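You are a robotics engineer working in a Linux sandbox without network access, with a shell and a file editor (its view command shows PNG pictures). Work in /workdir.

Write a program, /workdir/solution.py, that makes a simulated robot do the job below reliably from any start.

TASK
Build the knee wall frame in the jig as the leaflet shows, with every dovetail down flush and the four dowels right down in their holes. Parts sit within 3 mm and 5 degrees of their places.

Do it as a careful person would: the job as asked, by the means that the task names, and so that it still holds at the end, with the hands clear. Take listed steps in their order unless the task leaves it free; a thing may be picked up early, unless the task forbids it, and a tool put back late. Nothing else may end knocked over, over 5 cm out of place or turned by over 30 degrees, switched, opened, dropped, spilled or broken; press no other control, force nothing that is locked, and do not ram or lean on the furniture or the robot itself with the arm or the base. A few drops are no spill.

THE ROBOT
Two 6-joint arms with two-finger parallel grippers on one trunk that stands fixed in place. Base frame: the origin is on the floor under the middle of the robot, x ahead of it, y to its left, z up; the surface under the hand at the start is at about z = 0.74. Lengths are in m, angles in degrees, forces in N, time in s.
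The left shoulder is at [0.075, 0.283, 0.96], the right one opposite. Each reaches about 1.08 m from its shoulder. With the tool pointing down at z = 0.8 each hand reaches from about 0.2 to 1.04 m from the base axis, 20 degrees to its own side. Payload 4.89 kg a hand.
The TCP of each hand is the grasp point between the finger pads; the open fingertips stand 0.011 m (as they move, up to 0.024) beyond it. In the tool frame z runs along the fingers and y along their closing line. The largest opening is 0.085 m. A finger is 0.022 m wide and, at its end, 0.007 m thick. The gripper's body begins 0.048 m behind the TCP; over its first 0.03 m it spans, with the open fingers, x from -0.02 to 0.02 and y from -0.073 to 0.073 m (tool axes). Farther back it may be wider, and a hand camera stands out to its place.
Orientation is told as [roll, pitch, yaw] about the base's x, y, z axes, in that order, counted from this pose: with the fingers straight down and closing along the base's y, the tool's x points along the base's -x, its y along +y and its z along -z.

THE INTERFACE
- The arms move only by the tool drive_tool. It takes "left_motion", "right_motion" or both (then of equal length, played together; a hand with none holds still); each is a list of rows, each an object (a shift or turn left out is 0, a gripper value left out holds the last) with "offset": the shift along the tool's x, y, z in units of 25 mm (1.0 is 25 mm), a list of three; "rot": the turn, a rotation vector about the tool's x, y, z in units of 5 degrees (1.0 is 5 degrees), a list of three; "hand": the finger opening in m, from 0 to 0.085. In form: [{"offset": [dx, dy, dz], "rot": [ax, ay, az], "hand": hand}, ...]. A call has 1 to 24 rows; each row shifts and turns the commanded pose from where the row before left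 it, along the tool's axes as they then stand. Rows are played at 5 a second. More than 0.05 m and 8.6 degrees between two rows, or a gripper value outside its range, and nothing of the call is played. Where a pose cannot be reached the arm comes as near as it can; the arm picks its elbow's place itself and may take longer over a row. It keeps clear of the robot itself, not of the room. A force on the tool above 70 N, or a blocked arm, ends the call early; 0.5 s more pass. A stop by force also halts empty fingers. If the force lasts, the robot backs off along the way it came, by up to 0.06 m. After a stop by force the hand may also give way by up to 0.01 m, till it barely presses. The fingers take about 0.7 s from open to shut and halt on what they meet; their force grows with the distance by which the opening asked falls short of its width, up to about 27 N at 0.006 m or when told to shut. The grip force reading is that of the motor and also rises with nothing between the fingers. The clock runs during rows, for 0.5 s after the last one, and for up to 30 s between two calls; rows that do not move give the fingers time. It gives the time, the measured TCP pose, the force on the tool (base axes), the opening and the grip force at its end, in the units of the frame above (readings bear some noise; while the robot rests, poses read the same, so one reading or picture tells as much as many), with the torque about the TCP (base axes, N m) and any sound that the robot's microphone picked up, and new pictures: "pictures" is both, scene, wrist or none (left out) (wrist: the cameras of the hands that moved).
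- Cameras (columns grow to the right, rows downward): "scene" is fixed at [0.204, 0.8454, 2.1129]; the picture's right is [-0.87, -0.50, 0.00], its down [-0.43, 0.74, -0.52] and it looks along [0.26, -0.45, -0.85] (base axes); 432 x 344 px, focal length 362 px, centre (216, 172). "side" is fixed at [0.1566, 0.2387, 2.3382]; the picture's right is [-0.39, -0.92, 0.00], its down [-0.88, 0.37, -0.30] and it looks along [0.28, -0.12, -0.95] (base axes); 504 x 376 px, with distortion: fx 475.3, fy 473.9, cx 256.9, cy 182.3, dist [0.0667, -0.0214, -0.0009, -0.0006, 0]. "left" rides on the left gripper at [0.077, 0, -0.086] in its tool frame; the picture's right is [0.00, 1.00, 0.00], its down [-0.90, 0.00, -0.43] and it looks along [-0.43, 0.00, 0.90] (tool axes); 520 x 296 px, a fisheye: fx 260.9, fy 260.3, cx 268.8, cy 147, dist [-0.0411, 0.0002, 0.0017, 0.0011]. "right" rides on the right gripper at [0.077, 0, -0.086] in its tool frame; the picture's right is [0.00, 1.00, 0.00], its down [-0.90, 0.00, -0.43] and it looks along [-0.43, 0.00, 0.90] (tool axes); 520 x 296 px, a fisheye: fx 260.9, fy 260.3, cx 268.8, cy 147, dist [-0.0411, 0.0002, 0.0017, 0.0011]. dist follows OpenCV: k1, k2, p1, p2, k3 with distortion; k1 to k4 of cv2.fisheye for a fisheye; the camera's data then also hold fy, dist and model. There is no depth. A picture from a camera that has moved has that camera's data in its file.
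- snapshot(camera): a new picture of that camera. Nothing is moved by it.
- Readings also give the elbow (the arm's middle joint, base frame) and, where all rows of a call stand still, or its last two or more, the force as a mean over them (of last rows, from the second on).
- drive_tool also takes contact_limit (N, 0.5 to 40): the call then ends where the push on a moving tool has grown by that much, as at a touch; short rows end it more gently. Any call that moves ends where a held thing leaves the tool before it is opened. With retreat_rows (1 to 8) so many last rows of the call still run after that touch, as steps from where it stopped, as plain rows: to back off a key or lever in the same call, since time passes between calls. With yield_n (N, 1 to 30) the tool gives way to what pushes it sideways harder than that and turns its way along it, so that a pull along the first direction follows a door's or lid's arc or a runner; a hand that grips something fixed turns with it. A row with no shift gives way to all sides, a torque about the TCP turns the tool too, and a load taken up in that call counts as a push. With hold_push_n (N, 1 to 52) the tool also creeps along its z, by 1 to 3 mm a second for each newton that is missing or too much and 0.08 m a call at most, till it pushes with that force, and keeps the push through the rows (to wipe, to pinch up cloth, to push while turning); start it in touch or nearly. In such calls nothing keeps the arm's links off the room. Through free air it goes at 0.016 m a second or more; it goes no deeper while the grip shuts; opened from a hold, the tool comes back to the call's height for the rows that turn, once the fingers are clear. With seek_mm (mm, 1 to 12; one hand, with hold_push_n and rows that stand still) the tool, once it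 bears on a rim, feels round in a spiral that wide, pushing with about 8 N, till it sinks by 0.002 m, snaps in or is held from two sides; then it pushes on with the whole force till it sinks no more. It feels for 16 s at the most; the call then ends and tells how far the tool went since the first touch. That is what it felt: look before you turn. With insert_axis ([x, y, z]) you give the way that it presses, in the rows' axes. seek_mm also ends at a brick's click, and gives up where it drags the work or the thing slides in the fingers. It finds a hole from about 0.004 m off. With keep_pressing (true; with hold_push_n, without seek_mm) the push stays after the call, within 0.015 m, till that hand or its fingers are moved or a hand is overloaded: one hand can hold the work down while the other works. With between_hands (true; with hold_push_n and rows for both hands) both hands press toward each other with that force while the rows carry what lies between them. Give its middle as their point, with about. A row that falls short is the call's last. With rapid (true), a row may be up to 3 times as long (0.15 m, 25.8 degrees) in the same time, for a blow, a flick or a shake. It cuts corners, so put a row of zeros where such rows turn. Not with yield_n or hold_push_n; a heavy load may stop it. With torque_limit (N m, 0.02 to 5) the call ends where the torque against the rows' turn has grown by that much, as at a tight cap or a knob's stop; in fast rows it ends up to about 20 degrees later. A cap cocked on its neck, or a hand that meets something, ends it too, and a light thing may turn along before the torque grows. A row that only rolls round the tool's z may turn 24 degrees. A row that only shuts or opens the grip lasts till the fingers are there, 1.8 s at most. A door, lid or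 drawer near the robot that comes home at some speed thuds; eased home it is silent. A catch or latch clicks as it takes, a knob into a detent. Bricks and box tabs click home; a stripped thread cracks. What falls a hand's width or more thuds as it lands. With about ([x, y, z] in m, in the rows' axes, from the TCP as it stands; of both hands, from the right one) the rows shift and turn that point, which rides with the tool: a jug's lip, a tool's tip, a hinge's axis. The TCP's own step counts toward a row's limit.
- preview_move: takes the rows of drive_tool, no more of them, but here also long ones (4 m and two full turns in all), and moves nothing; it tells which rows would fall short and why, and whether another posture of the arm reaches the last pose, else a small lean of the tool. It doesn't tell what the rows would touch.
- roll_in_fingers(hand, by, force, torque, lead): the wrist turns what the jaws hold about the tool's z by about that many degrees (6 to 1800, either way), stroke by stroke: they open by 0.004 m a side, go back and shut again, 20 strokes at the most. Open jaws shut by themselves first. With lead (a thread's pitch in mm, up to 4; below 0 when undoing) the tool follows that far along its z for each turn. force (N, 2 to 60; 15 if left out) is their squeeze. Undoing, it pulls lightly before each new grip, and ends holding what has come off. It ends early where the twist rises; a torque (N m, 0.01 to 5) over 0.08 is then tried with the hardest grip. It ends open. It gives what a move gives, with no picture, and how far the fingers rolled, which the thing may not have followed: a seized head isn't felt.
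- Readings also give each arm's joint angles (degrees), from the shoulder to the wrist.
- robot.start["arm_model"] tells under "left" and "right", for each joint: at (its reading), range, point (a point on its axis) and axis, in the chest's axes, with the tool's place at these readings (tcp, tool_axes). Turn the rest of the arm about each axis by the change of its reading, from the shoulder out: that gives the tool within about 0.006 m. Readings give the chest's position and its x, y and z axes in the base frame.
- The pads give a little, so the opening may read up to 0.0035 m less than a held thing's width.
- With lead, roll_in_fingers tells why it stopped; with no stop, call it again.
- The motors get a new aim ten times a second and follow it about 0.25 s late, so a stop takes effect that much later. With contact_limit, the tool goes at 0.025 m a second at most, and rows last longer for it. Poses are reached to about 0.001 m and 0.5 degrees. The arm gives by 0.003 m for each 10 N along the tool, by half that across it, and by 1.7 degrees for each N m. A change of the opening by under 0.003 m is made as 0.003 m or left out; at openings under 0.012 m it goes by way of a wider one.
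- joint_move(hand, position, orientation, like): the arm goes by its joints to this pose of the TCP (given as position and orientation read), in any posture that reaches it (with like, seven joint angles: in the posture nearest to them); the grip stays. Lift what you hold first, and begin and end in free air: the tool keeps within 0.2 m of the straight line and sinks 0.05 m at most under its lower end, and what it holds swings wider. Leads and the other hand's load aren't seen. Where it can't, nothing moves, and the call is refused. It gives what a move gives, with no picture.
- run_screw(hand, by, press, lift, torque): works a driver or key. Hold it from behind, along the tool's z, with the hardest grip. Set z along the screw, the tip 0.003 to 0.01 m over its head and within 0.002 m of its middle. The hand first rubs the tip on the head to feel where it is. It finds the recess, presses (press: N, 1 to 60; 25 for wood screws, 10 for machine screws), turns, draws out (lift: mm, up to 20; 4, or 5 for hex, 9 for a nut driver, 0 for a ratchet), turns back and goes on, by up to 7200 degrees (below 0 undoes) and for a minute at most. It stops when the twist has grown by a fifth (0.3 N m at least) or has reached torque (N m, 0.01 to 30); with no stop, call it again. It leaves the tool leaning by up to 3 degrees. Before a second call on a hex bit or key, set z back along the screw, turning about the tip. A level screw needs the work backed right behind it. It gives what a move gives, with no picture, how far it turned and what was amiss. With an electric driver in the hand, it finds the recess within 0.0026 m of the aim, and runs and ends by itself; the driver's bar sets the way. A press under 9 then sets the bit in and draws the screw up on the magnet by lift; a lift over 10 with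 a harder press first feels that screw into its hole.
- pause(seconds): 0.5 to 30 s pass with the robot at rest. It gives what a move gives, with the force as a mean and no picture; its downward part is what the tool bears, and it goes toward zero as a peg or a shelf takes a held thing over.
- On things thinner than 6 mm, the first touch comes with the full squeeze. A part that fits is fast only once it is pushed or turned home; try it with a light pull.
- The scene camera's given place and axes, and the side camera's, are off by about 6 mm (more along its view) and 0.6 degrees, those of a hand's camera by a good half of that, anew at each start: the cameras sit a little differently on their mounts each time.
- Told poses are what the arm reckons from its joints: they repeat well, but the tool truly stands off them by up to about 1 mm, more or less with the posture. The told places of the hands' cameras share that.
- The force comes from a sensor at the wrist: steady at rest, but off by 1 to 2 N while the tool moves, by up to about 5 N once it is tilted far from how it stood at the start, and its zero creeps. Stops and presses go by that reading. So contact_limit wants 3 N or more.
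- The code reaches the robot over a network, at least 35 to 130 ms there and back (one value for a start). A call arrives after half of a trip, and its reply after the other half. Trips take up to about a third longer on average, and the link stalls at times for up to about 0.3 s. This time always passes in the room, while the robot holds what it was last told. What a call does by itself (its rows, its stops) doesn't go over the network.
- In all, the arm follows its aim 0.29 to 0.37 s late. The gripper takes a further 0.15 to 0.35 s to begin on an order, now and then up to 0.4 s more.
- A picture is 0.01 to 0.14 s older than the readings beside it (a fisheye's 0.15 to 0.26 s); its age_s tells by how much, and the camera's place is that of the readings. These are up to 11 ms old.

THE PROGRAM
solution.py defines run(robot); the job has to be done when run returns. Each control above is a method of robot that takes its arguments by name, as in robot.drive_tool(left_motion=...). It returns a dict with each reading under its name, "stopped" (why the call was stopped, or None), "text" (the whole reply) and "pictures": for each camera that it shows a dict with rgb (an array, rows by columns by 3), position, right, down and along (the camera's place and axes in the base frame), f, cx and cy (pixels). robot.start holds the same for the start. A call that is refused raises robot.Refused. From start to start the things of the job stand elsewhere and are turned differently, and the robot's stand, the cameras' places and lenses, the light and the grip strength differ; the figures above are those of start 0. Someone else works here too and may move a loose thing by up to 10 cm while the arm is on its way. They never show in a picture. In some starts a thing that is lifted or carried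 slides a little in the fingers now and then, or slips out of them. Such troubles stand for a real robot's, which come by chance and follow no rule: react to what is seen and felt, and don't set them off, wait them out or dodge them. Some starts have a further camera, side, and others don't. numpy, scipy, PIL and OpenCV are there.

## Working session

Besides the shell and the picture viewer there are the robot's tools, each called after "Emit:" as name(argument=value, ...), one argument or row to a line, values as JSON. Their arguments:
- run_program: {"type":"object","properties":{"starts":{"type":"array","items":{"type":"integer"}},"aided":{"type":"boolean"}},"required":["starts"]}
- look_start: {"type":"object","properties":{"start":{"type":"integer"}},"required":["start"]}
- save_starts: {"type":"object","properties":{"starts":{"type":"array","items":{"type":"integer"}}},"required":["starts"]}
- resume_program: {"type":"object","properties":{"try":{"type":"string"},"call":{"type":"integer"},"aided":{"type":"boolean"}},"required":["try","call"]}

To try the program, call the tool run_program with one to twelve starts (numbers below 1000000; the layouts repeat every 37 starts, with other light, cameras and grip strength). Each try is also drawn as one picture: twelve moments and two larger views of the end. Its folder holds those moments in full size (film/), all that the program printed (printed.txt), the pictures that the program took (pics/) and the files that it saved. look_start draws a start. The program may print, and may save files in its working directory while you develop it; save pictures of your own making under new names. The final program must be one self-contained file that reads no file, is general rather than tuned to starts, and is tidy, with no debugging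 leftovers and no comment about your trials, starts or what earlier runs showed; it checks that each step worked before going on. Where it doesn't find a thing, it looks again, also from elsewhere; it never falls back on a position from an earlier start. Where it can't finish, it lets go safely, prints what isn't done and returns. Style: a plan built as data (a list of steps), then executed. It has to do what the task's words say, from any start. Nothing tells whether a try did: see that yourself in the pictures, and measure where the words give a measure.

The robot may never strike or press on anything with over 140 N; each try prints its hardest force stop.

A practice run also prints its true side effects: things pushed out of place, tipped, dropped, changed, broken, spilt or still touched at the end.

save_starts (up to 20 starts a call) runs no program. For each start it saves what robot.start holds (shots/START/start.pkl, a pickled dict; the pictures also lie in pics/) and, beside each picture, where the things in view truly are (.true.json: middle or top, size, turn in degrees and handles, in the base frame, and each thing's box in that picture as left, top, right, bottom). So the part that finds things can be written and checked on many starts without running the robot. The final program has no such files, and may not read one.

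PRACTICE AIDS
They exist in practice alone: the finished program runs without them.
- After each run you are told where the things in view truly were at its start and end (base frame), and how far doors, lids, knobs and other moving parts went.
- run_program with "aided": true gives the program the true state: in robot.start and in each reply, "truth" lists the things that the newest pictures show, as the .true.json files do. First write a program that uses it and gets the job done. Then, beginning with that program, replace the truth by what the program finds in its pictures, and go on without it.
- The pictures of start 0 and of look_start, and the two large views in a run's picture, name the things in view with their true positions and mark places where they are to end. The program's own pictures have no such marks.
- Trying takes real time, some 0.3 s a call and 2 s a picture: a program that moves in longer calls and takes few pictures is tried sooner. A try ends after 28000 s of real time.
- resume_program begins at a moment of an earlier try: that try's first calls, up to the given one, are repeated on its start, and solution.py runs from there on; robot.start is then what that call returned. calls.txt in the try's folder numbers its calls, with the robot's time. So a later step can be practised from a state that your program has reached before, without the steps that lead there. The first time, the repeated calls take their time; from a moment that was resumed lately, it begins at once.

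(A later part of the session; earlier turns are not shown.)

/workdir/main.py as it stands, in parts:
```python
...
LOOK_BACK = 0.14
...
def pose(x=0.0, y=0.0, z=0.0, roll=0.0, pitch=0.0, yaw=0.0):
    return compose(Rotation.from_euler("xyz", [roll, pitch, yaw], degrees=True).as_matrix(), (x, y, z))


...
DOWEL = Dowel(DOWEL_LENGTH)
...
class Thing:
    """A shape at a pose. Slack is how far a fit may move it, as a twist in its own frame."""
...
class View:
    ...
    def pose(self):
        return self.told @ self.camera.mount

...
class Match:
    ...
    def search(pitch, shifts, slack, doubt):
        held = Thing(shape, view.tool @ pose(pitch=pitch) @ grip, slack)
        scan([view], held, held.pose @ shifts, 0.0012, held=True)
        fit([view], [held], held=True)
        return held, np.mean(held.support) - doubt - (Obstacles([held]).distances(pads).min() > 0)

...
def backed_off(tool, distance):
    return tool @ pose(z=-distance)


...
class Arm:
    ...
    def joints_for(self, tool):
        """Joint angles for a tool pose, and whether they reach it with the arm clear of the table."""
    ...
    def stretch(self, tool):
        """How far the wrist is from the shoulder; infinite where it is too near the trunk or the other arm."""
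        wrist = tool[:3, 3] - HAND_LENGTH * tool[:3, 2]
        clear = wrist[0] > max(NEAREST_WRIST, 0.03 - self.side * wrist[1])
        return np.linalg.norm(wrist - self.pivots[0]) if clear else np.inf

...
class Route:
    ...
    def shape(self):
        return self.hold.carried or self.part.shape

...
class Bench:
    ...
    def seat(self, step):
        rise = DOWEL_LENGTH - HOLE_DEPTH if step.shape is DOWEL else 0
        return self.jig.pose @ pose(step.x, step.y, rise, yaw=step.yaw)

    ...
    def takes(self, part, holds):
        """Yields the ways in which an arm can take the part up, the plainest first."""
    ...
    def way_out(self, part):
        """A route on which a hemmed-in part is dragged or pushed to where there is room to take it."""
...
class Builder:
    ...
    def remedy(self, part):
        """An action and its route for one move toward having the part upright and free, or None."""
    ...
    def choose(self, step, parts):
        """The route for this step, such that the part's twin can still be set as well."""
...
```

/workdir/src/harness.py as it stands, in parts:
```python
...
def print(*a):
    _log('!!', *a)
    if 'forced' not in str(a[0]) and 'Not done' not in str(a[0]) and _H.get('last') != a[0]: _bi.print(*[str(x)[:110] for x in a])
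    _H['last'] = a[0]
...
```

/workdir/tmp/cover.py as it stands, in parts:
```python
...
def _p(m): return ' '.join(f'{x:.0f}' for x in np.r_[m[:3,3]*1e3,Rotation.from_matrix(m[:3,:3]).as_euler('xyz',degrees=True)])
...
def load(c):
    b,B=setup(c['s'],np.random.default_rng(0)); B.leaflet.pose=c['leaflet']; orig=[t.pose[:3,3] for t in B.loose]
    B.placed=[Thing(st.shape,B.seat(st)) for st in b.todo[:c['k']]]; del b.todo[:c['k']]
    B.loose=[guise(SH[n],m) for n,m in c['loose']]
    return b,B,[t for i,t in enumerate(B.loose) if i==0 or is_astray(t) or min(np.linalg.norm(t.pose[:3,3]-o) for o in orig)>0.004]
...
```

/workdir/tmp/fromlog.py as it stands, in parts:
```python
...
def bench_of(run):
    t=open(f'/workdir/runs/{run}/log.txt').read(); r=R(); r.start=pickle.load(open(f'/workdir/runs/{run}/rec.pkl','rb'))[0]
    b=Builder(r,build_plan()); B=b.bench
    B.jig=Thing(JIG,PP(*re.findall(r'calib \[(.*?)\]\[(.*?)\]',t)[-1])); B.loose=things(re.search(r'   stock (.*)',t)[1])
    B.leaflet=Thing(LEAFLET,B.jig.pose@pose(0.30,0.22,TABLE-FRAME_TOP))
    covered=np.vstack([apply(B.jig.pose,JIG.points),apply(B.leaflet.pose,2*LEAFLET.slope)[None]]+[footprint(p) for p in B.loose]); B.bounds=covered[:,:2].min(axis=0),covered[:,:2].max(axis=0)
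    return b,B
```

View /workdir/runs/029_start182/film.png

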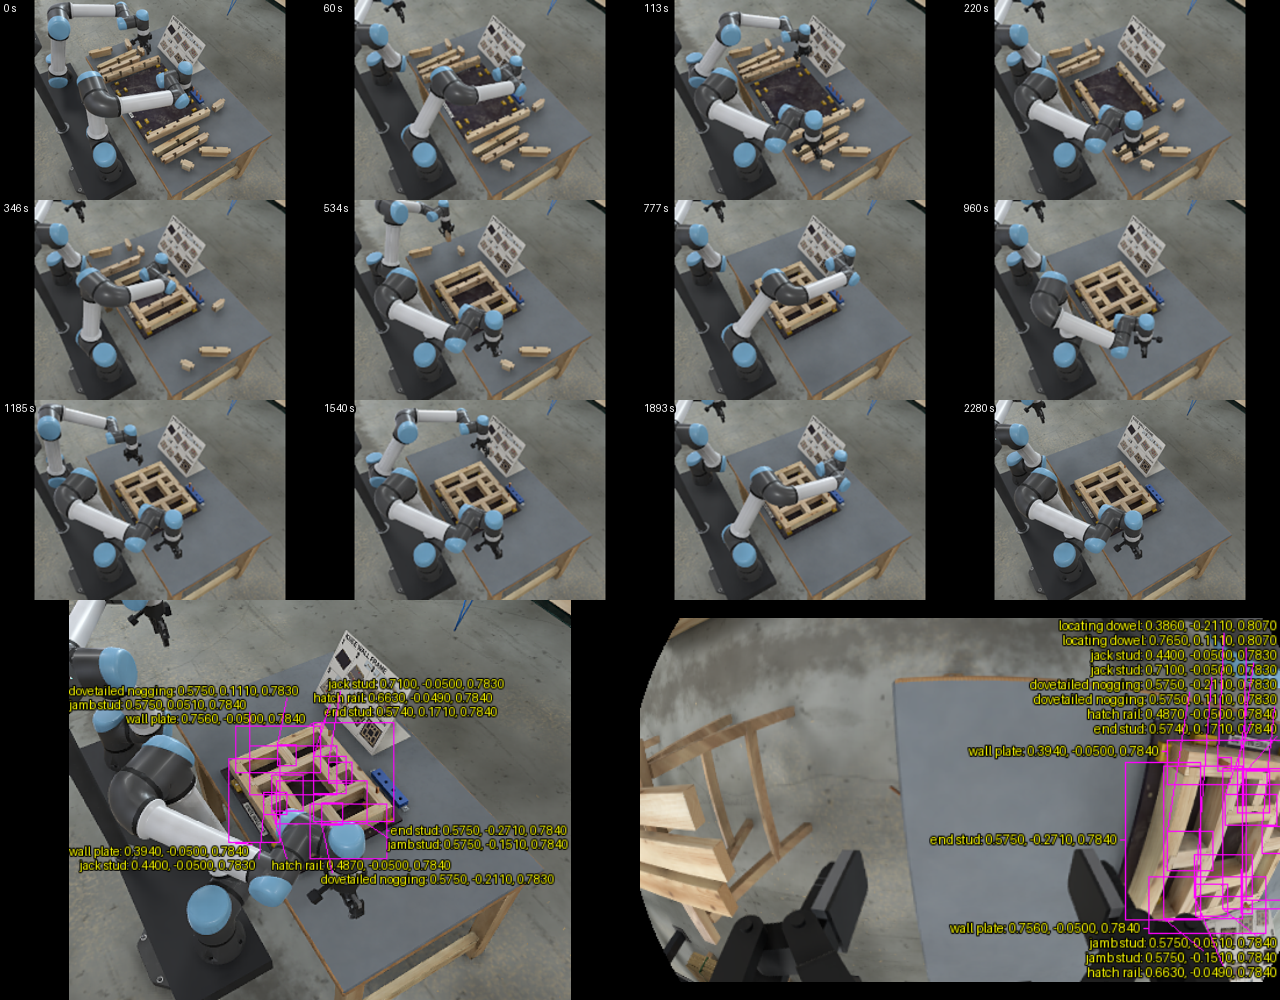

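```bash
cd /workdir; for r in 019_start10 019_start31 021_start116; do echo "--- $r"; cat runs/$r/printed.txt | cut -c1-120 | sort | uniq -c; grep -n "found dowel\|truth.*locat" runs/$r/log.txt | head -4 | cut -c1-200; done
cat > tmp/dd2.py <<'E'
import glob,re,numpy as np
for f in sorted(glob.glob('runs/*/log.txt')):
    L=open(f).read().split('\n'); cur=None; ps=[]
    for i,l in enumerate(L):
        if l.startswith('   route '): cur=l.split()[1]
        m=re.match(r'#\d+ [lr] t\d+ n\d+ \[([-\d. ]+)\]',l)
        if m: ps.append(np.array(m.group(1).split(),float))
        if cur and cur.startswith('dowel') and 'FORCED' in l:
            p=ps[-1]; end=None; first=None; sites=0
            for k in L[i+1:i+400]:
                sites+='SITE' in k
                t=re.search(r'found.*dowel(/lying)?\[([-\d. ]+)\]',k)
                if t: end=np.array(t.group(2).split(),float); break
                if k.startswith('   route'): break
            print(f.split('/')[1],cur,p.round(),'->',None if end is None else (end.round(),round(np.linalg.norm((end-p)[:2]))),sites)
E
python3 tmp/dd2.py | awk '{print}' | cut -c1-130
```

```text
--- 019_start10
      1 Setback: the hatch rail is no longer where it was.
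      1 Setback: the right arm was stopped: stopped in row 5 (right hand): the held thing left the tool; the commanded pose is n
      1 The frame is built and dowelled.
438:   found dowel[758.1 -339.6 810.0][0.0 0.0 0.0][1.00 0.32] unknown [] missing []
--- 019_start31
      1 Setback: the left arm was stopped: stopped in row 12 (left hand): the held thing left the tool; the commanded pose is no
      1 Setback: the left arm was stopped: stopped in row 5 (left hand): the held thing left the tool; the commanded pose is now
      1 Setback: the nogging has shifted too far in the fingers.
      1 Setback: the right arm was stopped: stopped in row 11 (right hand): the held thing left the tool; the commanded pose is 
      1 Setback: the right arm was stopped: stopped in row 15 (right hand): the held thing left the tool; the commanded pose is 
      1 Setback: the right arm was stopped: stopped in row 4 (right hand): the held thing left the tool; the commanded pose is n
      1 The frame is built and dowelled.
805:   found dowel[832.8 -188.5 810.0][-0.0 0.0 -0.0][0.98 0.29] unknown [] missing []
--- 021_start116
      1 Setback: the right arm was stopped: stopped in row 16 (right hand): the held thing left the tool; the commanded pose is 
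      1 The frame is built and dowelled.
420:   found dowel[488.1 -291.2 810.0][0.0 -0.0 -0.0][0.98 0.38] unknown [] missing []
016_start14 dowel [892. -96. 924.] -> (array([856., -98., 773.]), 36) 1
016_start14 dowel [891.  -6. 923.] -> (array([895.,  -7., 810.]), 4) 1
016_start2 dowel [ 465. -291.  923.] -> (array([ 466., -302.,  752.]), 11) 1
016_start2 dowel [ 873. -162.  923.] -> (array([ 856., -159.,  772.]), 17) 1
016_start2 dowel/lying [802. 316. 897.] -> (array([679., 298., 752.]), 124) 1
016_start22 dowel [ 474. -290.  924.] -> (array([ 471., -464.,  752.]), 174) 1
016_start22 dowel [ 845. -151.  922.] -> (array([ 845., -151.,  810.]), 0) 1
016_start22 dowel [824. 161. 923.] -> (array([818., 109., 761.]), 52) 1
016_start24 dowel [793.  43. 922.] -> (array([767.,  32., 752.]), 29) 1
016_start24 dowel [778. 254. 907.] -> (array([789., 181., 752.]), 74) 1
016_start27 dowel [ 434. -137.  924.] -> (array([ 462., -182.,  752.]), 53) 1
016_start27 dowel [894.  43. 923.] -> (array([895.,  44., 810.]), 1) 1
016_start27 dowel [890.  91. 923.] -> (array([871., 151., 752.]), 63) 1
016_start30 dowel [ 435. -167.  903.] -> (array([ 428., -266.,  752.]), 99) 1
016_start30 dowel [ 872. -110.  924.] -> (array([882., -80., 778.]), 32) 1
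016_start30 dowel [875. 102. 926.] -> (array([885.,  87., 752.]), 18) 1
016_start30 dowel/lying [447. 367. 897.] -> (array([558., 350., 752.]), 112) 1
016_start5 dowel [ 718. -286.  921.] -> (array([ 768., -317.,  752.]), 59) 1
016_start5 dowel [ 944. -157.  922.] -> (array([1078.,  -96.,  752.]), 146) 1
016_start5 dowel [942. -68. 925.] -> (array([ 896., -113.,  764.]), 64) 1
018_start13 dowel [870. 160. 922.] -> (array([876.,  86., 752.]), 74) 1
018_start13 dowel/lying [456. 289. 920.] -> (array([484., 294., 752.]), 28) 1
018_start14 dowel [ 874. -190.  924.] -> (array([ 875., -186.,  752.]), 4) 1
018_start14 dowel [551. 390. 914.] -> (array([634., 404., 752.]), 84) 1
018_start2 dowel [ 894. -153.  922.] -> (array([ 891., -154.,  778.]), 3) 1
018_start22 dowel [821. 161. 928.] -> (array([814., 123., 752.]), 39) 1
018_start24 dowel [ 482. -139.  920.] -> None 9
018_start24 dowel [795.  44. 922.] -> (array([795.,  42., 810.]), 2) 1
018_start24 dowel [774. 311. 923.] -> (array([798., 324., 752.]), 27) 1
018_start30 dowel [ 891. -146.  922.] -> (array([ 896., -147.,  810.]), 4) 1
018_start30 dowel [872. 128. 941.] -> (array([864.,  -0., 752.]), 128) 1
018_start6 dowel [ 942. -158.  923.] -> (array([ 946., -183.,  778.]), 25) 1
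018_start6 dowel/lying [ 767. -378.  882.] -> (array([ 800., -381.,  752.]), 33) 1
023_start135 dowel [335. 440. 922.] -> (array([426., 590., 752.]), 176) 1
023_start136 dowel [829. -98. 923.] -> (array([836., -98., 810.]), 7) 1
023_start137 dowel [822. 211. 924.] -> (array([825., 259., 752.]), 48) 1
023_start137 dowel/lying [764. 374. 882.] -> (array([809., 375., 752.]), 45) 1
023_start138 dowel [873. -11. 923.] -> (array([884., -25., 778.]), 17) 1
023_start138 dowel [893.  83. 923.] -> (array([894.,  88., 810.]), 5) 1
023_start138 dowel/lying [ 767. -173.  863.] -> (array([ 770., -166.,  752.]), 7) 1
023_start139 dowel [ 620. -290.  919.] -> (array([ 462., -503.,  752.]), 265) 1
023_start139 dowel [ 825. -160.  920.] -> (array([ 839., -120.,  810.]), 43) 1
023_start139 dowel/lying [800.  49. 928.] -> (array([821.,  -4., 752.]), 57) 1
023_start140 dowel [892. -96. 923.] -> (array([ 992., -110.,  752.]), 102) 1
023_start140 dowel [892.  46. 923.] -> (array([923.,  76., 752.]), 43) 1
023_start141 dowel [ 897. -152.  921.] -> (array([ 894., -148.,  810.]), 5) 1
023_start141 dowel [ 894. -103.  906.] -> (array([ 895., -102.,  810.]), 1) 1
023_start141 dowel [876. 183. 912.] -> (array([862.,  60., 752.]), 124) 1
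023_start142 dowel [873. -61. 923.] -> (array([883., -60., 810.]), 9) 1
023_start142 dowel [876. 233. 929.] -> (array([889., 167., 752.]), 67) 1
026_start160 dowel [ 846. -148.  922.] -> (array([ 814., -136.,  752.]), 34) 1
026_start160 dowel [846. -56. 888.] -> (array([845., -58., 810.]), 3) 1
026_start160 dowel/lying [ 813. -245.  880.] -> (array([ 815., -224.,  752.]), 21) 1
026_start161 dowel [ 895. -153.  922.] -> (array([ 895., -153.,  810.]), 0) 1
026_start161 dowel [890. -61. 911.] -> (array([955., -47., 752.]), 67) 1
026_start162 dowel [870. 259. 939.] -> (array([870., 209., 752.]), 50) 1
026_start162 dowel/lying [686. 419. 890.] -> (array([665., 446., 752.]), 35) 1
026_start163 dowel [ 924. -161.  923.] -> (array([ 915., -164.,  810.]), 9) 1
026_start163 dowel [895.  72. 925.] -> (array([964.,  14., 752.]), 90) 1
026_start164 dowel [778.  40. 947.] -> (array([ 762., -122.,  752.]), 162) 1
026_start165 dowel [ 474. -141.  928.] -> (array([ 545., -296.,  752.]), 170) 1
026_start165 dowel [827. 283. 918.] -> (array([812., 221., 752.]), 64) 1
026_start165 dowel/lying [767. 470. 881.] -> (array([795., 464., 752.]), 28) 1
026_start166 dowel [872. 312. 922.] -> (array([874., 203., 761.]), 109) 1
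026_start166 dowel/lying [704. 464. 890.] -> (array([758., 459., 752.]), 55) 1
026_start167 dowel [ 927. -113.  922.] -> (array([1033., -150.,  752.]), 113) 1
026_start168 dowel [825. 104. 932.] -> (array([823.,  91., 752.]), 13) 1
026_start168 dowel/lying [680. 315. 889.] -> (array([650., 384., 752.]), 75) 1
```

```bash
cd /workdir; cat tmp/fromlog.py; sed -n 1,40p tmp/cover.py; grep -n "def build_plan" -A16 src/a_geo.py; grep -n "class Step" -B1 -A14 src/a_geo.py
```

```text
# bench from a run's log: RUN [line]
import re
_argv=sys.argv if 'sys' in globals() else __import__('sys').argv
import sys; sys.argv=['x','none']; exec(open('/workdir/tmp/cover.py').read()); sys.argv=_argv
def PP(a,b): return pose(*[float(x)/1e3 for x in a.split()],*[float(x) for x in b.split()])
def things(s):
    out=[]
    for n,g,a,b in re.findall(r'([a-z ]{5})(/\w+)?\[(.*?)\]\[(.*?)\]\[',s):
        sh=[v for k,v in SH.items() if k[:5]==n][0]
        sh={'':RACKED_DOWEL if sh is DOWEL else sh,'/lying':LYING_DOWEL}.get(g) or sh.guises[1 if g=='/side' else 2]
        out.append(Thing(sh,PP(a,b)))
    return out
def bench_of(run):
    t=open(f'/workdir/runs/{run}/log.txt').read(); r=R(); r.start=pickle.load(open(f'/workdir/runs/{run}/rec.pkl','rb'))[0]
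    b=Builder(r,build_plan()); B=b.bench
    B.jig=Thing(JIG,PP(*re.findall(r'calib \[(.*?)\]\[(.*?)\]',t)[-1])); B.loose=things(re.search(r'   stock (.*)',t)[1])
    B.leaflet=Thing(LEAFLET,B.jig.pose@pose(0.30,0.22,TABLE-FRAME_TOP))
    covered=np.vstack([apply(B.jig.pose,JIG.points),apply(B.leaflet.pose,2*LEAFLET.slope)[None]]+[footprint(p) for p in B.loose]); B.bounds=covered[:,:2].min(axis=0),covered[:,:2].max(axis=0)
    return b,B
# planner coverage over modelled drops: FILE [all|timber|dowel|i,j,k] 
__name__='x'; exec(open('/workdir/tmp/t3.py').read())
SH={s.name:s for s in (PLATE, END_STUD, JAMB_STUD, HATCH_RAIL, NOGGING, JACK_STUD, DOWEL)}
def _p(m): return ' '.join(f'{x:.0f}' for x in np.r_[m[:3,3]*1e3,Rotation.from_matrix(m[:3,:3]).as_euler('xyz',degrees=True)])
def flat(t):
    lv=level_under(t,0.002)
    return t if lv is None else Thing(t.shape,pose(*t.pose[:2,3],lv+t.shape.height,yaw=heading(t.pose)))
def guise(sh,m):
    if sh is DOWEL:
        if abs(m[2,2])>0.9:
            if m[2,2]<0: m=m@pose(z=-0.065,roll=180)
            return Thing(RACKED_DOWEL if abs(m[2,3]-0.81)<1e-4 else DOWEL,pose(*m[:3,3]) if m[2,2]>0.999 else m)
        x,y,z=m[:3,2]*np.sign(m[2,2]+1e-9)
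        return flat(Thing(LYING_DOWEL,pose(*apply(m,(0,0,-0.0325)),pitch=-np.degrees(np.arcsin(z)),yaw=np.degrees(np.arctan2(y,x)))@pose(z=DOWEL_RADIUS)))
    up=m[2,:3]; k=np.abs(up).argmax()
    if k==0 and sh.body<0.1: return Thing(sh.solid,m)
    if abs(up[2])>=abs(up[1]): return flat(Thing(sh,m) if up[2]>0 else Thing(sh.guises[2],m@pose(z=-HEIGHT,roll=180)))
    if up[1]<0: m=m@pose(yaw=180)
    return flat(Thing(sh.on_side,m@pose(0,WIDTH/2,-HEIGHT/2,yaw=0)@compose(np.array([[-1,0,0],[0,0,1],[0,1,0]]).T,(0,0,0))))
def to_timber(t,rng):
    sh=t.shape.kind
    if t.shape is sh.on_side: m=t.pose@inverse(pose(0,WIDTH/2,-HEIGHT/2)@compose(np.array([[-1,0,0],[0,0,1],[0,1,0]]).T,(0,0,0)))
    elif isinstance(t.shape,Toppled): m=t.pose@inverse(pose(z=-HEIGHT,roll=180))
    else: m=t.pose
    return m
def tag(t): return t.shape.name[:5]+('/side' if isinstance(t.shape,Toppled) and t.shape.width>0.05 else '/down' if isinstance(t.shape,Toppled) else '/end' if isinstance(t.shape,Solid) else '/lying' if t.shape is LYING_DOWEL else '')
def load(c):
    b,B=setup(c['s'],np.random.default_rng(0)); B.leaflet.pose=c['leaflet']; orig=[t.pose[:3,3] for t in B.loose]
    B.placed=[Thing(st.shape,B.seat(st)) for st in b.todo[:c['k']]]; del b.todo[:c['k']]
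    B.loose=[guise(SH[n],m) for n,m in c['loose']]
    return b,B,[t for i,t in enumerate(B.loose) if i==0 or is_astray(t) or min(np.linalg.norm(t.pose[:3,3]-o) for o in orig)>0.004]
def play(c):
    b,B,hot=load(c); out=[]; first=tag(hot[0])+' '+_p(inverse(B.jig.pose)@hot[0].pose)
    if any(t.pose[2,3]<0.7 for t in hot): return first,['FLOOR'],None
    while any(t in B.loose for t in hot):
        st=b.todo[0]; done=None
        if not any(t.shape.kind is st.shape or is_astray(t) for t in hot if t in B.loose): done=[t for t in B.loose if t.shape.kind is st.shape][0]
        for _ in range(0 if done else 10):
            parts=[t for t in B.loose if t.shape.kind is st.shape]
            stray=max(filter(is_astray,B.loose),key=lambda t:t.pose[2,3],default=None)
538:def build_plan():
539-    """The leaflet's order. A timber's sockets (the jamb's single one) face its own +y."""
540-    return [
541-        Step(PLATE, 0.181, 0, 90), Step(PLATE, -0.181, 0, -90),
542-        Step(END_STUD, 0, -0.221, 0), Step(END_STUD, 0, 0.221, 180),
543-        Step(JAMB_STUD, 0, -0.101, 180), Step(JAMB_STUD, 0, 0.101, 0),
544-        Step(NOGGING, 0, -0.161, 90), Step(NOGGING, 0, 0.161, 90),
545-        Step(HATCH_RAIL, 0.088, 0, -90), Step(HATCH_RAIL, -0.088, 0, 90),
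546-        Step(JACK_STUD, 0.1345, 0, 0), Step(JACK_STUD, -0.1345, 0, 0),
547-        Step(DOWEL, -0.189, -0.161), Step(DOWEL, 0.189, -0.161),
548-        Step(DOWEL, 0.189, 0.161), Step(DOWEL, -0.189, 0.161),
549-    ]
526-@dataclass(eq=False)
527:class Step:
528-    """One part to set, with its place relative to the middle of the frame's top."""
529-    shape: object
530-    x: float
531-    y: float
532-    yaw: float = 0.0
533-
534-    def __str__(self):
535-        return f"{self.shape.name} at ({self.x:+.3f}, {self.y:+.3f}) in the jig"
536-
537-
538-def build_plan():
539-    """The leaflet's order. A timber's sockets (the jamb's single one) face its own +y."""
540-    return [
541-        Step(PLATE, 0.181, 0, 90), Step(PLATE, -0.181, 0, -90),
```

```bash
cd /workdir; cat > tmp/lay.py <<'E'
import sys,glob,re
exec(open('/workdir/tmp/fromlog.py').read())
runs={}
for f in sorted(glob.glob('/workdir/runs/02[5-9]_*/log.txt')):
    r=f.split('/')[-2]; runs[int(r.split('start')[1])%37]=r
if sys.argv[1]=='list':
    C=Counter()
    for k,r in sorted(runs.items()):
        b,B=bench_of(r); j=B.jig.pose[:2,3]; C[tuple((j/0.025).round()*0.025)]+=1
        P=np.array([t.pose[:2,3] for t in B.loose if t.shape.kind is not DOWEL])
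        print(k,j.round(3),(P-j).min(0).round(2),(P-j).max(0).round(2),max(min(np.linalg.norm(p-a.pivots[0][:2]) for a in b.arms) for p in P).round(3))
    print(sorted((tuple(np.round(k,3).tolist()),v) for k,v in C.items()))
else:
    part=int(sys.argv[1]); rng=np.random.default_rng(part)
    for n,(k,r) in enumerate(sorted(runs.items())):
        if n%2!=part: continue
        for (x,y) in [(0.525,-0.05),(0.525,0.15),(0.675,-0.05),(0.675,0.15),(0.675,0.05)]:
            b,B=bench_of(r); d=pose(*(np.array((x,y))-B.jig.pose[:2,3]))
            for t in [B.jig,B.leaflet]+B.loose: t.pose=d@t.pose
            B.bounds=tuple(v+d[:2,3] for v in B.bounds); bad=[]
            while b.todo:
                st=b.todo[0]; parts=[t for t in B.loose if t.shape.kind is st.shape]
                rt=b.choose(st,parts)
                if rt: B.loose.remove(rt.part)
                else:
                    rem=b.remedy(parts[0]); p=parts[0]
                    bad.append((st.shape.name,(round(st.x,2),round(st.y,2)),p.pose[:2,3].round(2).tolist(),round(min(np.linalg.norm(p.pose[:2,3]-a.pivots[0][:2]) for a in b.arms),2),rem and rem[0].__name__)); B.loose.remove(p)
                b.todo.pop(0); B.placed.append(Thing(st.shape,B.seat(st)))
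            print(k,(x,y),bad or 'ok',flush=True)
E
cd tmp; timeout 200 python3 lay.py list; (timeout 500 python3 lay.py 0 > lay0.txt 2>&1 & timeout 500 python3 lay.py 1 > lay1.txt 2>&1; wait); cat lay0.txt lay1.txt | grep -c " ok"; cat lay0.txt lay1.txt | grep -v " ok" | cut -c1-220
```

```text
0
Traceback (most recent call last):
  File "/workdir/tmp/lay.py", line 2, in <module>
    exec(open('/workdir/tmp/fromlog.py').read())
    ~~~~^^^^^^^^^^^^^^^^^^^^^^^^^^^^^^^^^^^^^^^^
  File "<string>", line 4, in <module>
  File "<string>", line 2, in <module>
  File "<string>", line 4, in <module>
  File "/workdir/tmp/lay.py", line 2, in <module>
    exec(open('/workdir/tmp/fromlog.py').read())
    ~~~~^^^^^^^^^^^^^^^^^^^^^^^^^^^^^^^^^^^^^^^^
  File "<string>", line 4, in <module>
  File "<string>", line 2, in <module>
  File "<string>", line 4, in <module>
ImportError: cannot import name 'truth' from 'x' (consider renaming '/workdir/tmp/lay.py' if it has the same name as a library you intended to import)
Traceback (most recent call last):
  File "/workdir/tmp/lay.py", line 2, in <module>
    exec(open('/workdir/tmp/fromlog.py').read())
    ~~~~^^^^^^^^^^^^^^^^^^^^^^^^^^^^^^^^^^^^^^^^
  File "<string>", line 4, in <module>
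  File "<string>", line 2, in <module>
  File "<string>", line 4, in <module>
  File "/workdir/tmp/lay.py", line 2, in <module>
    exec(open('/workdir/tmp/fromlog.py').read())
    ~~~~^^^^^^^^^^^^^^^^^^^^^^^^^^^^^^^^^^^^^^^^
  File "<string>", line 4, in <module>
  File "<string>", line 2, in <module>
  File "<string>", line 4, in <module>
ImportError: cannot import name 'truth' from 'x' (consider renaming '/workdir/tmp/lay.py' if it has the same name as a library you intended to import)Traceback (most recent call last):
  File "/workdir/tmp/lay.py", line 2, in <module>
    exec(open('/workdir/tmp/fromlog.py').read())
    ~~~~^^^^^^^^^^^^^^^^^^^^^^^^^^^^^^^^^^^^^^^^
  File "<string>", line 4, in <module>
  File "<string>", line 2, in <module>
  File "<string>", line 4, in <module>
  File "/workdir/tmp/lay.py", line 2, in <module>
    exec(open('/workdir/tmp/fromlog.py').read())
    ~~~~^^^^^^^^^^^^^^^^^^^^^^^^^^^^^^^^^^^^^^^^
  File "<string>", line 4, in <module>
  File "<string>", line 2, in <module>
  File "<string>", line 4, in <module>
ImportError: cannot import name 'truth' from 'x' (consider renaming '/workdir/tmp/lay.py' if it has the same name as a library you intended to import)
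```

```bash
cd /workdir/tmp; mv lay.py shifted.py; ls __pycache__ 2>/dev/null; cat t3.py | head -30; grep -l "from lay\|import lay" *.py
```

```text
import sys,pickle,time
sys.path.insert(0,'/workdir/tmp')
exec(open('/workdir/main.py').read())
from lay import truth
class R: pass
NM={s.name.split()[-1] if s is NOGGING else s.name:s for s in (PLATE, END_STUD, JAMB_STUD, HATCH_RAIL, NOGGING, JACK_STUD)}
def setup(s,rng,lf=(0.30,0.22)):
    r=R(); r.start=pickle.load(open(f'/workdir/shots/{s}/start.pkl','rb')); b=Builder(r,build_plan()); T=truth(s); B=b.bench
    d=min([t['centre'] for t in T if 'dowel' in t['name']],key=lambda c:c[1]); B.jig=Thing(JIG,pose(d[0]-0.27,d[1]+0.198,FRAME_TOP))
    B.leaflet=Thing(LEAFLET, B.jig.pose@pose(*lf,TABLE-FRAME_TOP))
    B.loose+=[Thing(RACKED_DOWEL,pose(d[0],d[1]+0.045*k,0.81)) for k in range(4)]
    for t in T:
        if 'dowel' in t['name']: pass
        else: B.loose.append(Thing([v for k,v in NM.items() if k in t['name']][0],pose(*t['centre'][:2],0.803,yaw=t['yaw']+180*rng.integers(2))))
    covered = np.vstack([apply(B.jig.pose, JIG.points), apply(B.leaflet.pose, 2*LEAFLET.slope)[None]] + [footprint(part) for part in B.loose])
    B.bounds = covered[:, :2].min(axis=0), covered[:, :2].max(axis=0)
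    return b,B
if __name__=='__main__':
  rng=np.random.default_rng(int(sys.argv[1]))
  for s in range(int(sys.argv[2]),37,int(sys.argv[3])):
    b,B=setup(s,rng,(0.26,0.20) if len(sys.argv)>4 else (0.30,0.22)); out=[]; t0=time.time()
    while b.todo:
        st=b.todo[0]
        ro=b.choose(st,[p for p in B.loose if p.shape.kind is st.shape])
        if ro:
            B.loose.remove(ro.part); yaw,lean=yaw_and_lean(ro.grasp)
            if ro.hold.cost>10 or ro.cost>500: out.append(f'{st.shape.name[:4]}:{ro.arm.name[0]} c{ro.hold.cost:.0f} l{lean[0]:.0f},{lean[1]:.0f}'+(' TWIN' if ro.cost>500 else ''))
        else: out.append('FAIL '+str(st))
        B.placed.append(Thing(st.shape,B.seat(st))); b.todo.pop(0)
    print(s,round(time.time()-t0),'|'.join(out))
col.py
reach.py
t1.py
t3.py
```

```bash
cd /workdir/tmp; ls ../shots/0 ../shots/0/pics | head -20; cat > lay.py <<'E'
import glob,json
def truth(s):
    out={}
    for f in glob.glob(f'/workdir/shots/{s}/**/*.true.json',recursive=True):
        d=json.load(open(f)); d=d if isinstance(d,list) else next(v for v in d.values() if isinstance(v,list))
        for t in d:
            if 'centre' in t and 'leaflet' not in t['name']: out[t['name'],tuple(t['centre'])]=t
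    return list(out.values())
E
timeout 200 python3 shifted.py list; (timeout 450 python3 shifted.py 0 > lay0.txt 2>&1 & timeout 450 python3 shifted.py 1 > lay1.txt 2>&1; wait); cat lay0.txt lay1.txt | grep -c " ok"; cat lay0.txt lay1.txt | grep -v " ok" | cut -c1-220 | head -50
```

```text
../shots/0:
pics
start.pkl

../shots/0/pics:
000_left.json
000_left.png
000_left.true.json
000_right.json
000_right.png
000_right.true.json
000_scene.json
000_scene.png
000_scene.true.json
000_side.json
000_side.png
000_side.true.json
0 [0.575 0.05 ] [-0.2  -0.61] [0.31 0.59] 0.832
1 [0.525 0.1  ] [-0.16 -0.59] [0.25 0.62] 0.716
2 [ 0.625 -0.   ] [-0.17 -0.59] [0.24 0.61] 0.815
3 [ 0.675 -0.05 ] [-0.19 -0.64] [0.23 0.57] 0.847
4 [0.575 0.1  ] [-0.11 -0.56] [0.33 0.6 ] 0.857
5 [ 0.675 -0.   ] [-0.12 -0.58] [0.24 0.61] 0.857
6 [ 0.675 -0.049] [-0.17 -0.58] [0.42 0.59] 1.048
7 [0.575 0.05 ] [-0.16 -0.59] [0.27 0.59] 0.806
8 [0.625 0.05 ] [-0.14 -0.59] [0.35 0.62] 0.918
9 [0.525 0.05 ] [-0.15 -0.57] [0.34 0.56] 0.806
10 [ 0.575 -0.05 ] [-0.13 -0.59] [0.25 0.59] 0.771
11 [ 0.525 -0.   ] [-0.15 -0.58] [0.23 0.58] 0.692
12 [0.574 0.05 ] [-0.15 -0.61] [0.26 0.58] 0.784
13 [0.625 0.   ] [-0.11 -0.62] [0.31 0.62] 0.883
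14 [0.624 0.1  ] [-0.13 -0.6 ] [0.4  0.61] 1.0
15 [ 0.675 -0.   ] [-0.14 -0.62] [0.29 0.6 ] 0.912
16 [0.525 0.001] [-0.16 -0.61] [0.41 0.58] 0.881
17 [0.574 0.15 ] [-0.12 -0.62] [0.24 0.62] 0.804
18 [0.625 0.15 ] [-0.11 -0.55] [0.3  0.62] 0.876
19 [0.675 0.   ] [-0.11 -0.58] [0.3  0.61] 0.913
20 [ 0.575 -0.   ] [-0.1 -0.6] [0.29 0.58] 0.814
21 [0.625 0.   ] [-0.12 -0.6 ] [0.36 0.59] 0.924
22 [ 0.575 -0.   ] [-0.18 -0.61] [0.41 0.58] 0.928
23 [0.575 0.05 ] [-0.15 -0.58] [0.24 0.6 ] 0.755
24 [0.525 0.15 ] [-0.17 -0.58] [0.31 0.57] 0.782
25 [ 0.575 -0.   ] [-0.19 -0.59] [0.22 0.62] 0.734
26 [0.575 0.05 ] [-0.13 -0.61] [0.32 0.59] 0.84
27 [0.625 0.149] [-0.14 -0.63] [0.28 0.59] 0.89
28 [0.575 0.001] [-0.19 -0.58] [0.38 0.59] 0.911
29 [0.625 0.1  ] [-0.12 -0.57] [0.36 0.6 ] 0.931
30 [0.625 0.05 ] [-0.12 -0.58] [0.32 0.61] 0.881
31 [0.625 0.099] [-0.18 -0.62] [0.36 0.61] 0.933
32 [0.625 0.15 ] [-0.11 -0.62] [0.3  0.59] 0.873
33 [ 0.525 -0.05 ] [-0.14 -0.58] [0.33 0.61] 0.795
34 [ 0.575 -0.05 ] [-0.15 -0.58] [0.34 0.61] 0.857
35 [0.525 0.05 ] [-0.15 -0.6 ] [0.28 0.61] 0.755
36 [0.575 0.15 ] [-0.11 -0.59] [0.38 0.61] 0.975
[((0.525, -0.05), 1), ((0.525, -0.0), 2), ((0.525, 0.05), 2), ((0.525, 0.1), 1), ((0.525, 0.15), 1), ((0.575, -0.05), 2), ((0.575, -0.0), 4), ((0.575, 0.05), 5), ((0.575, 0.1), 1), ((0.575, 0.15), 2), ((0.625, -0.0), 3), ((0.625, 0.05), 2), ((0.625, 0.1), 3), ((0.625, 0.15), 3), ((0.675, -0.05), 2), ((0.675, -0.0), 3)]
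176
6 (0.675, 0.15) [('nogging', (0, 0.16), [1.1, -0.07], np.float64(1.09), None)]
6 (0.675, 0.05) [('nogging', (0, 0.16), [1.1, -0.17], np.float64(1.07), 'move_aside')]
14 (0.675, 0.15) [('nogging', (0, 0.16), [1.08, -0.11], np.float64(1.06), None)]
14 (0.675, 0.05) [('nogging', (0, 0.16), [1.08, -0.21], np.float64(1.04), None)]
16 (0.675, 0.15) [('nogging', (0, 0.16), [1.09, -0.17], np.float64(1.06), None)]
22 (0.675, -0.05) [('nogging', (0, 0.16), [1.09, -0.44], np.float64(1.03), None)]
22 (0.675, 0.15) [('nogging', (0, 0.16), [1.09, -0.24], np.float64(1.04), None)]
22 (0.675, 0.05) [('nogging', (0, 0.16), [1.09, -0.34], np.float64(1.03), None)]
36 (0.675, 0.15) [('nogging', (0, 0.16), [1.06, -0.04], np.float64(1.07), None)]
```

```bash
cd /workdir; grep -n "class Timber" -B2 -A75 src/a_geo.py | cut -c1-130; grep -n "class Bar" -A75 src/a_geo.py | cut -c1-130
```

```text
243-
244-
245:class Timber(Bar):
246-    """An upright member of the frame; sockets are given as (place along it, side)."""
247-
248-    def __init__(self, name, body, sockets=(), tails=True):
249-        self.kind, self.sockets, self.tails = self, sockets, tails
250-        outline = np.vstack([self._half(body / 2, 1), -self._half(body / 2, -1)])
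251-        super().__init__(name, body, body + 2 * TAIL * tails, WIDTH, HEIGHT, outline)
252-        self.symmetries, self.push = (0,) if sockets else (0, 180), 11 if tails else 18
253-        self.holds = self.holds_at((0, 0.012, -0.012, 0.025, -0.025, 0.045, -0.045))
254-        self.solid, self.on_side = Solid(self, outline), Toppled(self, HEIGHT, WIDTH)
255-        self.guises = [self, self.on_side, Toppled(self, WIDTH, HEIGHT)] + [self.solid] * (body < 0.1)
256-
257-    def _half(self, end, side):
258-        face, floor = WIDTH / 2, WIDTH / 2 - 0.0153
259-        corners = [(end, face)]
260-        for x in sorted((x * side for x, s in self.sockets if s == side), reverse=True):
261-            corners += [(x + 0.0087, face), (x + 0.0127, floor), (x - 0.0127, floor), (x - 0.0087, face)]
262-        corners.append((-end, face))
263-        if self.tails:
264-            corners += [(-end, 0.008), (-end - TAIL, 0.012), (-end - TAIL, -0.012), (-end, -0.008)]
265-        return np.array(corners)
266-
267-
268-class Solid(Bar):
269-    """A timber known by all its edges: as it is seen in the hand, or when it stands on its end."""
270-
271-    def __init__(self, timber, outline):
272-        super().__init__(timber.name, timber.body, timber.length, WIDTH, HEIGHT, outline)
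273-        self.kind, self.face = timber, (HEIGHT, WIDTH)
274-        self.holds = self.holds_at((0, 0.012, -0.012), range(-70, 71, 10))
275-        end, tip, side, (x, y, z) = timber.body / 2, timber.length / 2, WIDTH / 2, np.eye(3)
276-        knee, foot = (end, side, -0.045), (end - 0.0025 * timber.tails, side, -HEIGHT)
277-        corner, flank = (tip, 0.0103, -0.037), unit(y - 0.27 * x)
278-        quarter = [((end, side, 0), knee, x, y), (knee, foot, x, y),
279-                   (foot, foot * (x + z), x, -z), (foot, foot * (y + z), y, -z)]
280-        if timber.tails:
281-            quarter += [((tip, 0.012, 0), corner, x, flank), (corner, corner * (x + z), x, -z),
282-                        (corner, (end, 0.0065, -0.04), flank, -z)]
283-        rows = [(point, along, z, outward) for point, along, outward in zip(self.points, self.along, self.outward)]
284-        for edge, mirror in product(quarter, product((1, -1), (1, -1), (1,))):
285-            start, stop, *normals = np.array(edge) * mirror
286-            count = int(np.linalg.norm(stop - start) / 0.004)
287-            rows += [(start + (k + 0.5) / count * (stop - start), unit(stop - start), *normals) for k in range(count)]
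288-        self.points, self.along, *self.normals = np.array(rows).transpose(1, 0, 2)
289-        self.cores = [box(np.add(foot, (0, -0.001, 0.001)) * (-1, -1, 1), (foot[0], side - 0.001, -0.001)),
290-                      box((0.001 - tip, -0.008, -0.036), (tip - 0.001, 0.008, -0.001))]
291-
292-    def edges(self, eye):
293-        """An edge counts most where just one of its two faces shows."""
294-        first, second = (np.sum(unit(eye - self.points) * normal, axis=1) for normal in self.normals)
295-        lesser, (_, y, z) = np.minimum(first, second), self.points.T
296-        weight = np.select([lesser < 0.01, lesser < 0.06], [1.0, 0.05], 0.4) * np.where(z < 0, 0.5, 1)
297-        outward = np.where((first < second)[:, None], *self.normals)
298-        shown = (np.maximum(first, second) > 0.1) & ~hidden_by(self.cores, eye, self.points)
299-        return Edges(self.points, self.along, outward, weight * shown, np.abs(y) < WIDTH / 2 - 1e-4)
300-
301-    def poses_under(self, face):
302-        return [face @ pose(shift, pitch=-90) @ pose(-end, 0, HEIGHT / 2)
303-                for shift, end in product(np.arange(-0.02, 0.02, 0.001), (self.body / 2, self.length / 2))]
304-
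305-
306-class Toppled(Bar):
307-    """A timber that lies upside down, or on its side with its top toward +y."""
308-    symmetries = (0,)
309-
310-    def __init__(self, timber, width, height):
311-        self.kind, end, face = timber, timber.body / 2, width / 2
312-        foot = end - 0.0025 * timber.tails
313-        if width > height and timber.tails:
314-            half = [(foot, -face), (end, 0.018 - face), (end, face - 0.04),
315-                    (end + TAIL, face - 0.037), (end + TAIL, face)]
316-        else:
317-            half = [(foot, -face), (foot, face)]
318-        outline = half + [(-x, y) for x, y in half[::-1]]
319-        super().__init__(timber.name, timber.body, timber.length, width, height, outline)
320-        self.points[np.abs(self.points[:, 0]) > end + 1e-4, 2] = -0.008
206:class Bar:
207-    """A timber as it lies, known by the outline of its upper face."""
208-    colour, contrast, push, sink = (1, 0, 0), 0.10, 11, 0.004
209-
210-    def __init__(self, name, body, length, width, height, outline):
211-        self.name, self.body, self.length, self.width, self.height = name, body, length, width, height
212-        self.boxes = [box((-length / 2, -width / 2, -height), (length / 2, width / 2, 0))]
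213-        self.points, self.along, self.outward = trace(np.array(outline))
214-        self.crosswise = np.abs(self.points[:, 1]) < width / 2 - 1e-4
215-        self.end_holds = self.holds_at((body / 2 - 0.012, 0.012 - body / 2), (0, 20, -20), (0,))
216-        beside = [pose(end * (length / 2 + 0.017), 0, fingertip_reach(0) + 0.016 - height, yaw=flip) @ FINGERS_DOWN
217-                  for end, flip in product((1, -1), (0, 180))]
218-        self.pushes = [Hold(400, tool, 0, 0, 0.002) for tool in beside]
219-        self.face = body, width
220-
221-    def edges(self, eye):
222-        """Where a side shows beyond the outline the edge is weaker and counts less."""
223-        sight = eye - self.points
224-        side_angle = self.height * np.sum(sight * self.outward, axis=1) / np.sum(sight ** 2, axis=1)
225-        weight = np.select([side_angle < 0.003, side_angle < 0.014], [1.0, 0.05], 0.4)
226-        return Edges(self.points, self.along, self.outward, weight, self.crosswise)
227-
228-    def poses_under(self, face):
229-        """The poses that it may have if its upper face is seen roughly at this pose."""
230-        return [face @ pose(shift) for shift in np.arange(-1, 1, 0.02) * self.body / 5]
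231-
232-    def holds_at(self, shifts, tilts=range(-20, 51, 10), rolls=(0, 10, -10, 18, -18)):
233-        """Leaning the hand gains reach. Narrow or shallow holds are for where other things are close."""
234-        styles = [(0, 0.012, 0.011, 0.003), (25, 0.012, 0.005, 0.001), (40, 0, 0.005, 0.0005), (120, 0, 0.005, -0.004)]
235-        holds = []
236-        for (cost, depth, play, margin), shift, tilt, roll in product(styles, shifts, tilts, rolls):
237-            if abs(shift) < self.body / 2 - 0.01 and not (roll and (cost or shift != shifts[0])):
238-                tool = pose(shift, 0, -depth * np.cos(np.radians(tilt)) ** 2, pitch=tilt) @ FINGERS_DOWN
239-                cost += abs(tilt) + 6 * abs(roll) + 1000 * min(abs(shift), 0.05)
240-                holds += [Hold(cost, turned @ pose(roll=roll), self.width + play, self.width, margin,
241-                               grip=inverse(turned)) for turned in (tool, pose(yaw=180) @ tool)]
242-        return holds
243-
244-
245-class Timber(Bar):
246-    """An upright member of the frame; sockets are given as (place along it, side)."""
247-
248-    def __init__(self, name, body, sockets=(), tails=True):
249-        self.kind, self.sockets, self.tails = self, sockets, tails
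250-        outline = np.vstack([self._half(body / 2, 1), -self._half(body / 2, -1)])
251-        super().__init__(name, body, body + 2 * TAIL * tails, WIDTH, HEIGHT, outline)
252-        self.symmetries, self.push = (0,) if sockets else (0, 180), 11 if tails else 18
253-        self.holds = self.holds_at((0, 0.012, -0.012, 0.025, -0.025, 0.045, -0.045))
254-        self.solid, self.on_side = Solid(self, outline), Toppled(self, HEIGHT, WIDTH)
255-        self.guises = [self, self.on_side, Toppled(self, WIDTH, HEIGHT)] + [self.solid] * (body < 0.1)
256-
257-    def _half(self, end, side):
258-        face, floor = WIDTH / 2, WIDTH / 2 - 0.0153
259-        corners = [(end, face)]
260-        for x in sorted((x * side for x, s in self.sockets if s == side), reverse=True):
261-            corners += [(x + 0.0087, face), (x + 0.0127, floor), (x - 0.0127, floor), (x - 0.0087, face)]
262-        corners.append((-end, face))
263-        if self.tails:
264-            corners += [(-end, 0.008), (-end - TAIL, 0.012), (-end - TAIL, -0.012), (-end, -0.008)]
265-        return np.array(corners)
266-
267-
268-class Solid(Bar):
269-    """A timber known by all its edges: as it is seen in the hand, or when it stands on its end."""
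270-
271-    def __init__(self, timber, outline):
272-        super().__init__(timber.name, timber.body, timber.length, WIDTH, HEIGHT, outline)
273-        self.kind, self.face = timber, (HEIGHT, WIDTH)
274-        self.holds = self.holds_at((0, 0.012, -0.012), range(-70, 71, 10))
275-        end, tip, side, (x, y, z) = timber.body / 2, timber.length / 2, WIDTH / 2, np.eye(3)
276-        knee, foot = (end, side, -0.045), (end - 0.0025 * timber.tails, side, -HEIGHT)
277-        corner, flank = (tip, 0.0103, -0.037), unit(y - 0.27 * x)
278-        quarter = [((end, side, 0), knee, x, y), (knee, foot, x, y),
279-                   (foot, foot * (x + z), x, -z), (foot, foot * (y + z), y, -z)]
280-        if timber.tails:
281-            quarter += [((tip, 0.012, 0), corner, x, flank), (corner, corner * (x + z), x, -z),
```

```bash
cd /workdir/tmp; cat > far.py <<'E'
import sys,glob,re
exec(open('/workdir/tmp/fromlog.py').read())
runs={}
for f in sorted(glob.glob('/workdir/runs/02[5-9]_*/log.txt')):
    r=f.split('/')[-2]; runs[int(r.split('start')[1])%37]=r
for k,(x,y) in [(6,(0.675,0.15)),(14,(0.675,0.15)),(14,(0.675,0.05)),(16,(0.675,0.15)),(22,(0.675,-0.05)),(22,(0.675,0.15)),(22,(0.675,0.05)),(36,(0.675,0.15))]:
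    b,B=bench_of(runs[k]); d=pose(*(np.array((x,y))-B.jig.pose[:2,3]))
    for t in [B.jig,B.leaflet]+B.loose: t.pose=d@t.pose
    B.bounds=tuple(v+d[:2,3] for v in B.bounds)
    while b.todo:
        st=b.todo[0]; parts=[t for t in B.loose if t.shape.kind is st.shape]
        rt=b.choose(st,parts)
        if not rt: break
        B.loose.remove(rt.part); b.todo.pop(0); B.placed.append(Thing(st.shape,B.seat(st)))
    p=parts[0]; a=b.arms[0]
    T=list(B.takes(p,p.shape.holds))
    S=sorted((round(a.stretch(p.pose@h.tool),3),h.cost,round(a.stretch(backed_off(p.pose@h.tool,LOOK_BACK)),3),a.joints_for(p.pose@h.tool)[1]) for h in p.shape.holds if h.margin>0)
    print(k,_p(p.pose),'takes',len(T),[(t.hold.cost) for t in T[:5]],'best',S[:4],'out',B.way_out(p) is not None)
E
timeout 500 python3 far.py
```

```text
6 1096 -67 803 0 0 44 takes 0 [] best [(np.float64(0.898), 158, np.float64(0.791), False), (np.float64(0.904), 75.0, np.float64(0.818), False), (np.float64(0.904), 100.0, np.float64(0.818), False), (np.float64(0.904), 115.0, np.float64(0.819), False)] out False
14 1077 -114 803 0 0 131 takes 0 [] best [(np.float64(0.928), 158, np.float64(0.867), False), (np.float64(0.937), 148, np.float64(0.881), False), (np.float64(0.948), 138, np.float64(0.899), False), (np.float64(0.959), 110, np.float64(0.918), False)] out False
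14 1077 -214 803 0 0 131 takes 0 [] best [(np.float64(0.89), 158, np.float64(0.82), False), (np.float64(0.902), 148, np.float64(0.839), False), (np.float64(0.916), 138, np.float64(0.863), False), (np.float64(0.92), 110, np.float64(0.869), False)] out False
16 1086 -169 803 0 0 68 takes 0 [] best [(np.float64(0.893), 158, np.float64(0.812), False), (np.float64(0.908), 148, np.float64(0.837), False), (np.float64(0.92), 110, np.float64(0.857), False), (np.float64(0.926), 138, np.float64(0.868), False)] out False
22 1088 -438 803 0 0 78 takes 0 [] best [(np.float64(0.932), 158, np.float64(0.896), False), (np.float64(0.933), 148, np.float64(0.897), False), (np.float64(0.936), 138, np.float64(0.902), False), (np.float64(0.941), 128, np.float64(0.909), False)] out False
22 1088 -238 803 0 0 78 takes 0 [] best [(np.float64(0.915), 158, np.float64(0.857), False), (np.float64(0.922), 148, np.float64(0.869), False), (np.float64(0.932), 138, np.float64(0.885), False), (np.float64(0.945), 128, np.float64(0.906), False)] out False
22 1088 -338 803 0 0 78 takes 0 [] best [(np.float64(0.918), 158, np.float64(0.871), False), (np.float64(0.922), 148, np.float64(0.878), False), (np.float64(0.929), 138, np.float64(0.888), False), (np.float64(0.937), 128, np.float64(0.902), False)] out False
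36 1058 -40 803 0 0 153 takes 0 [] best [(np.float64(0.894), 158, np.float64(0.804), False), (np.float64(0.912), 148, np.float64(0.834), False), (np.float64(0.917), 110, np.float64(0.844), False), (np.float64(0.934), 138, np.float64(0.871), False)] out False
```

```bash
cd /workdir; grep -n "route nogg" -A14 runs/029_start191/log.txt | cut -c1-210 | grep -v " pic " | sed -n 1,45p | grep -A12 "grasp \[109"; grep -n "def fingertip_reach" -A6 src/a_geo.py; grep -n "class Hold" -B1 -A24 src/a_geo.py; grep -n "holds_at" src/*.py
```

```text
99:def fingertip_reach(opening):
100-    """How far the fingertips stand beyond the TCP."""
101-    return 0.024 - 0.0572 * (0.995 - np.sqrt(1 - (opening / 0.1144 - 0.1) ** 2))
102-
103-
104-FINGER_SECTIONS = [(0, 0.007, 0.011), (0.006, 0.0125, 0.012), (0.009, 0.014, 0.012), (0.018, 0.014, 0.012),
105-                   (0.028, 0.014, 0.012), (0.037, 0.014, 0.012), (0.041, 0.0195, 0.013), (0.047, 0.031, 0.014),
164-@dataclass(eq=False)
165:class Hold:
166-    """A way to take a thing: the tool's pose in the thing's frame, and the carried shape's in the tool's.
167-
168-    The fingers come with the opening and shut to the span; the margin is the room that they need.
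169-    """
170-    cost: float
171-    tool: np.ndarray
172-    opening: float
173-    span: float
174-    margin: float
175-    carried: object = None
176-    grip: np.ndarray = None
177-
178-    def __post_init__(self):
179-        if self.grip is None:
180-            self.grip = inverse(self.tool)
181-
182-    @property
183-    def points(self):
184-        return hand_points(self.opening, self.span or self.opening)
185-
186-    @property
187-    def lowest_point(self):
188-        """How low the hand gets in the frame of the carried shape."""
189-        return apply(inverse(self.grip), self.points)[:, 2].min()
src/a_geo.py:215:        self.end_holds = self.holds_at((body / 2 - 0.012, 0.012 - body / 2), (0, 20, -20), (0,))
src/a_geo.py:232:    def holds_at(self, shifts, tilts=range(-20, 51, 10), rolls=(0, 10, -10, 18, -18)):
src/a_geo.py:253:        self.holds = self.holds_at((0, 0.012, -0.012, 0.025, -0.025, 0.045, -0.045))
src/a_geo.py:274:        self.holds = self.holds_at((0, 0.012, -0.012), range(-70, 71, 10))
src/a_geo.py:322:        self.holds = self.holds_at(shifts)
```

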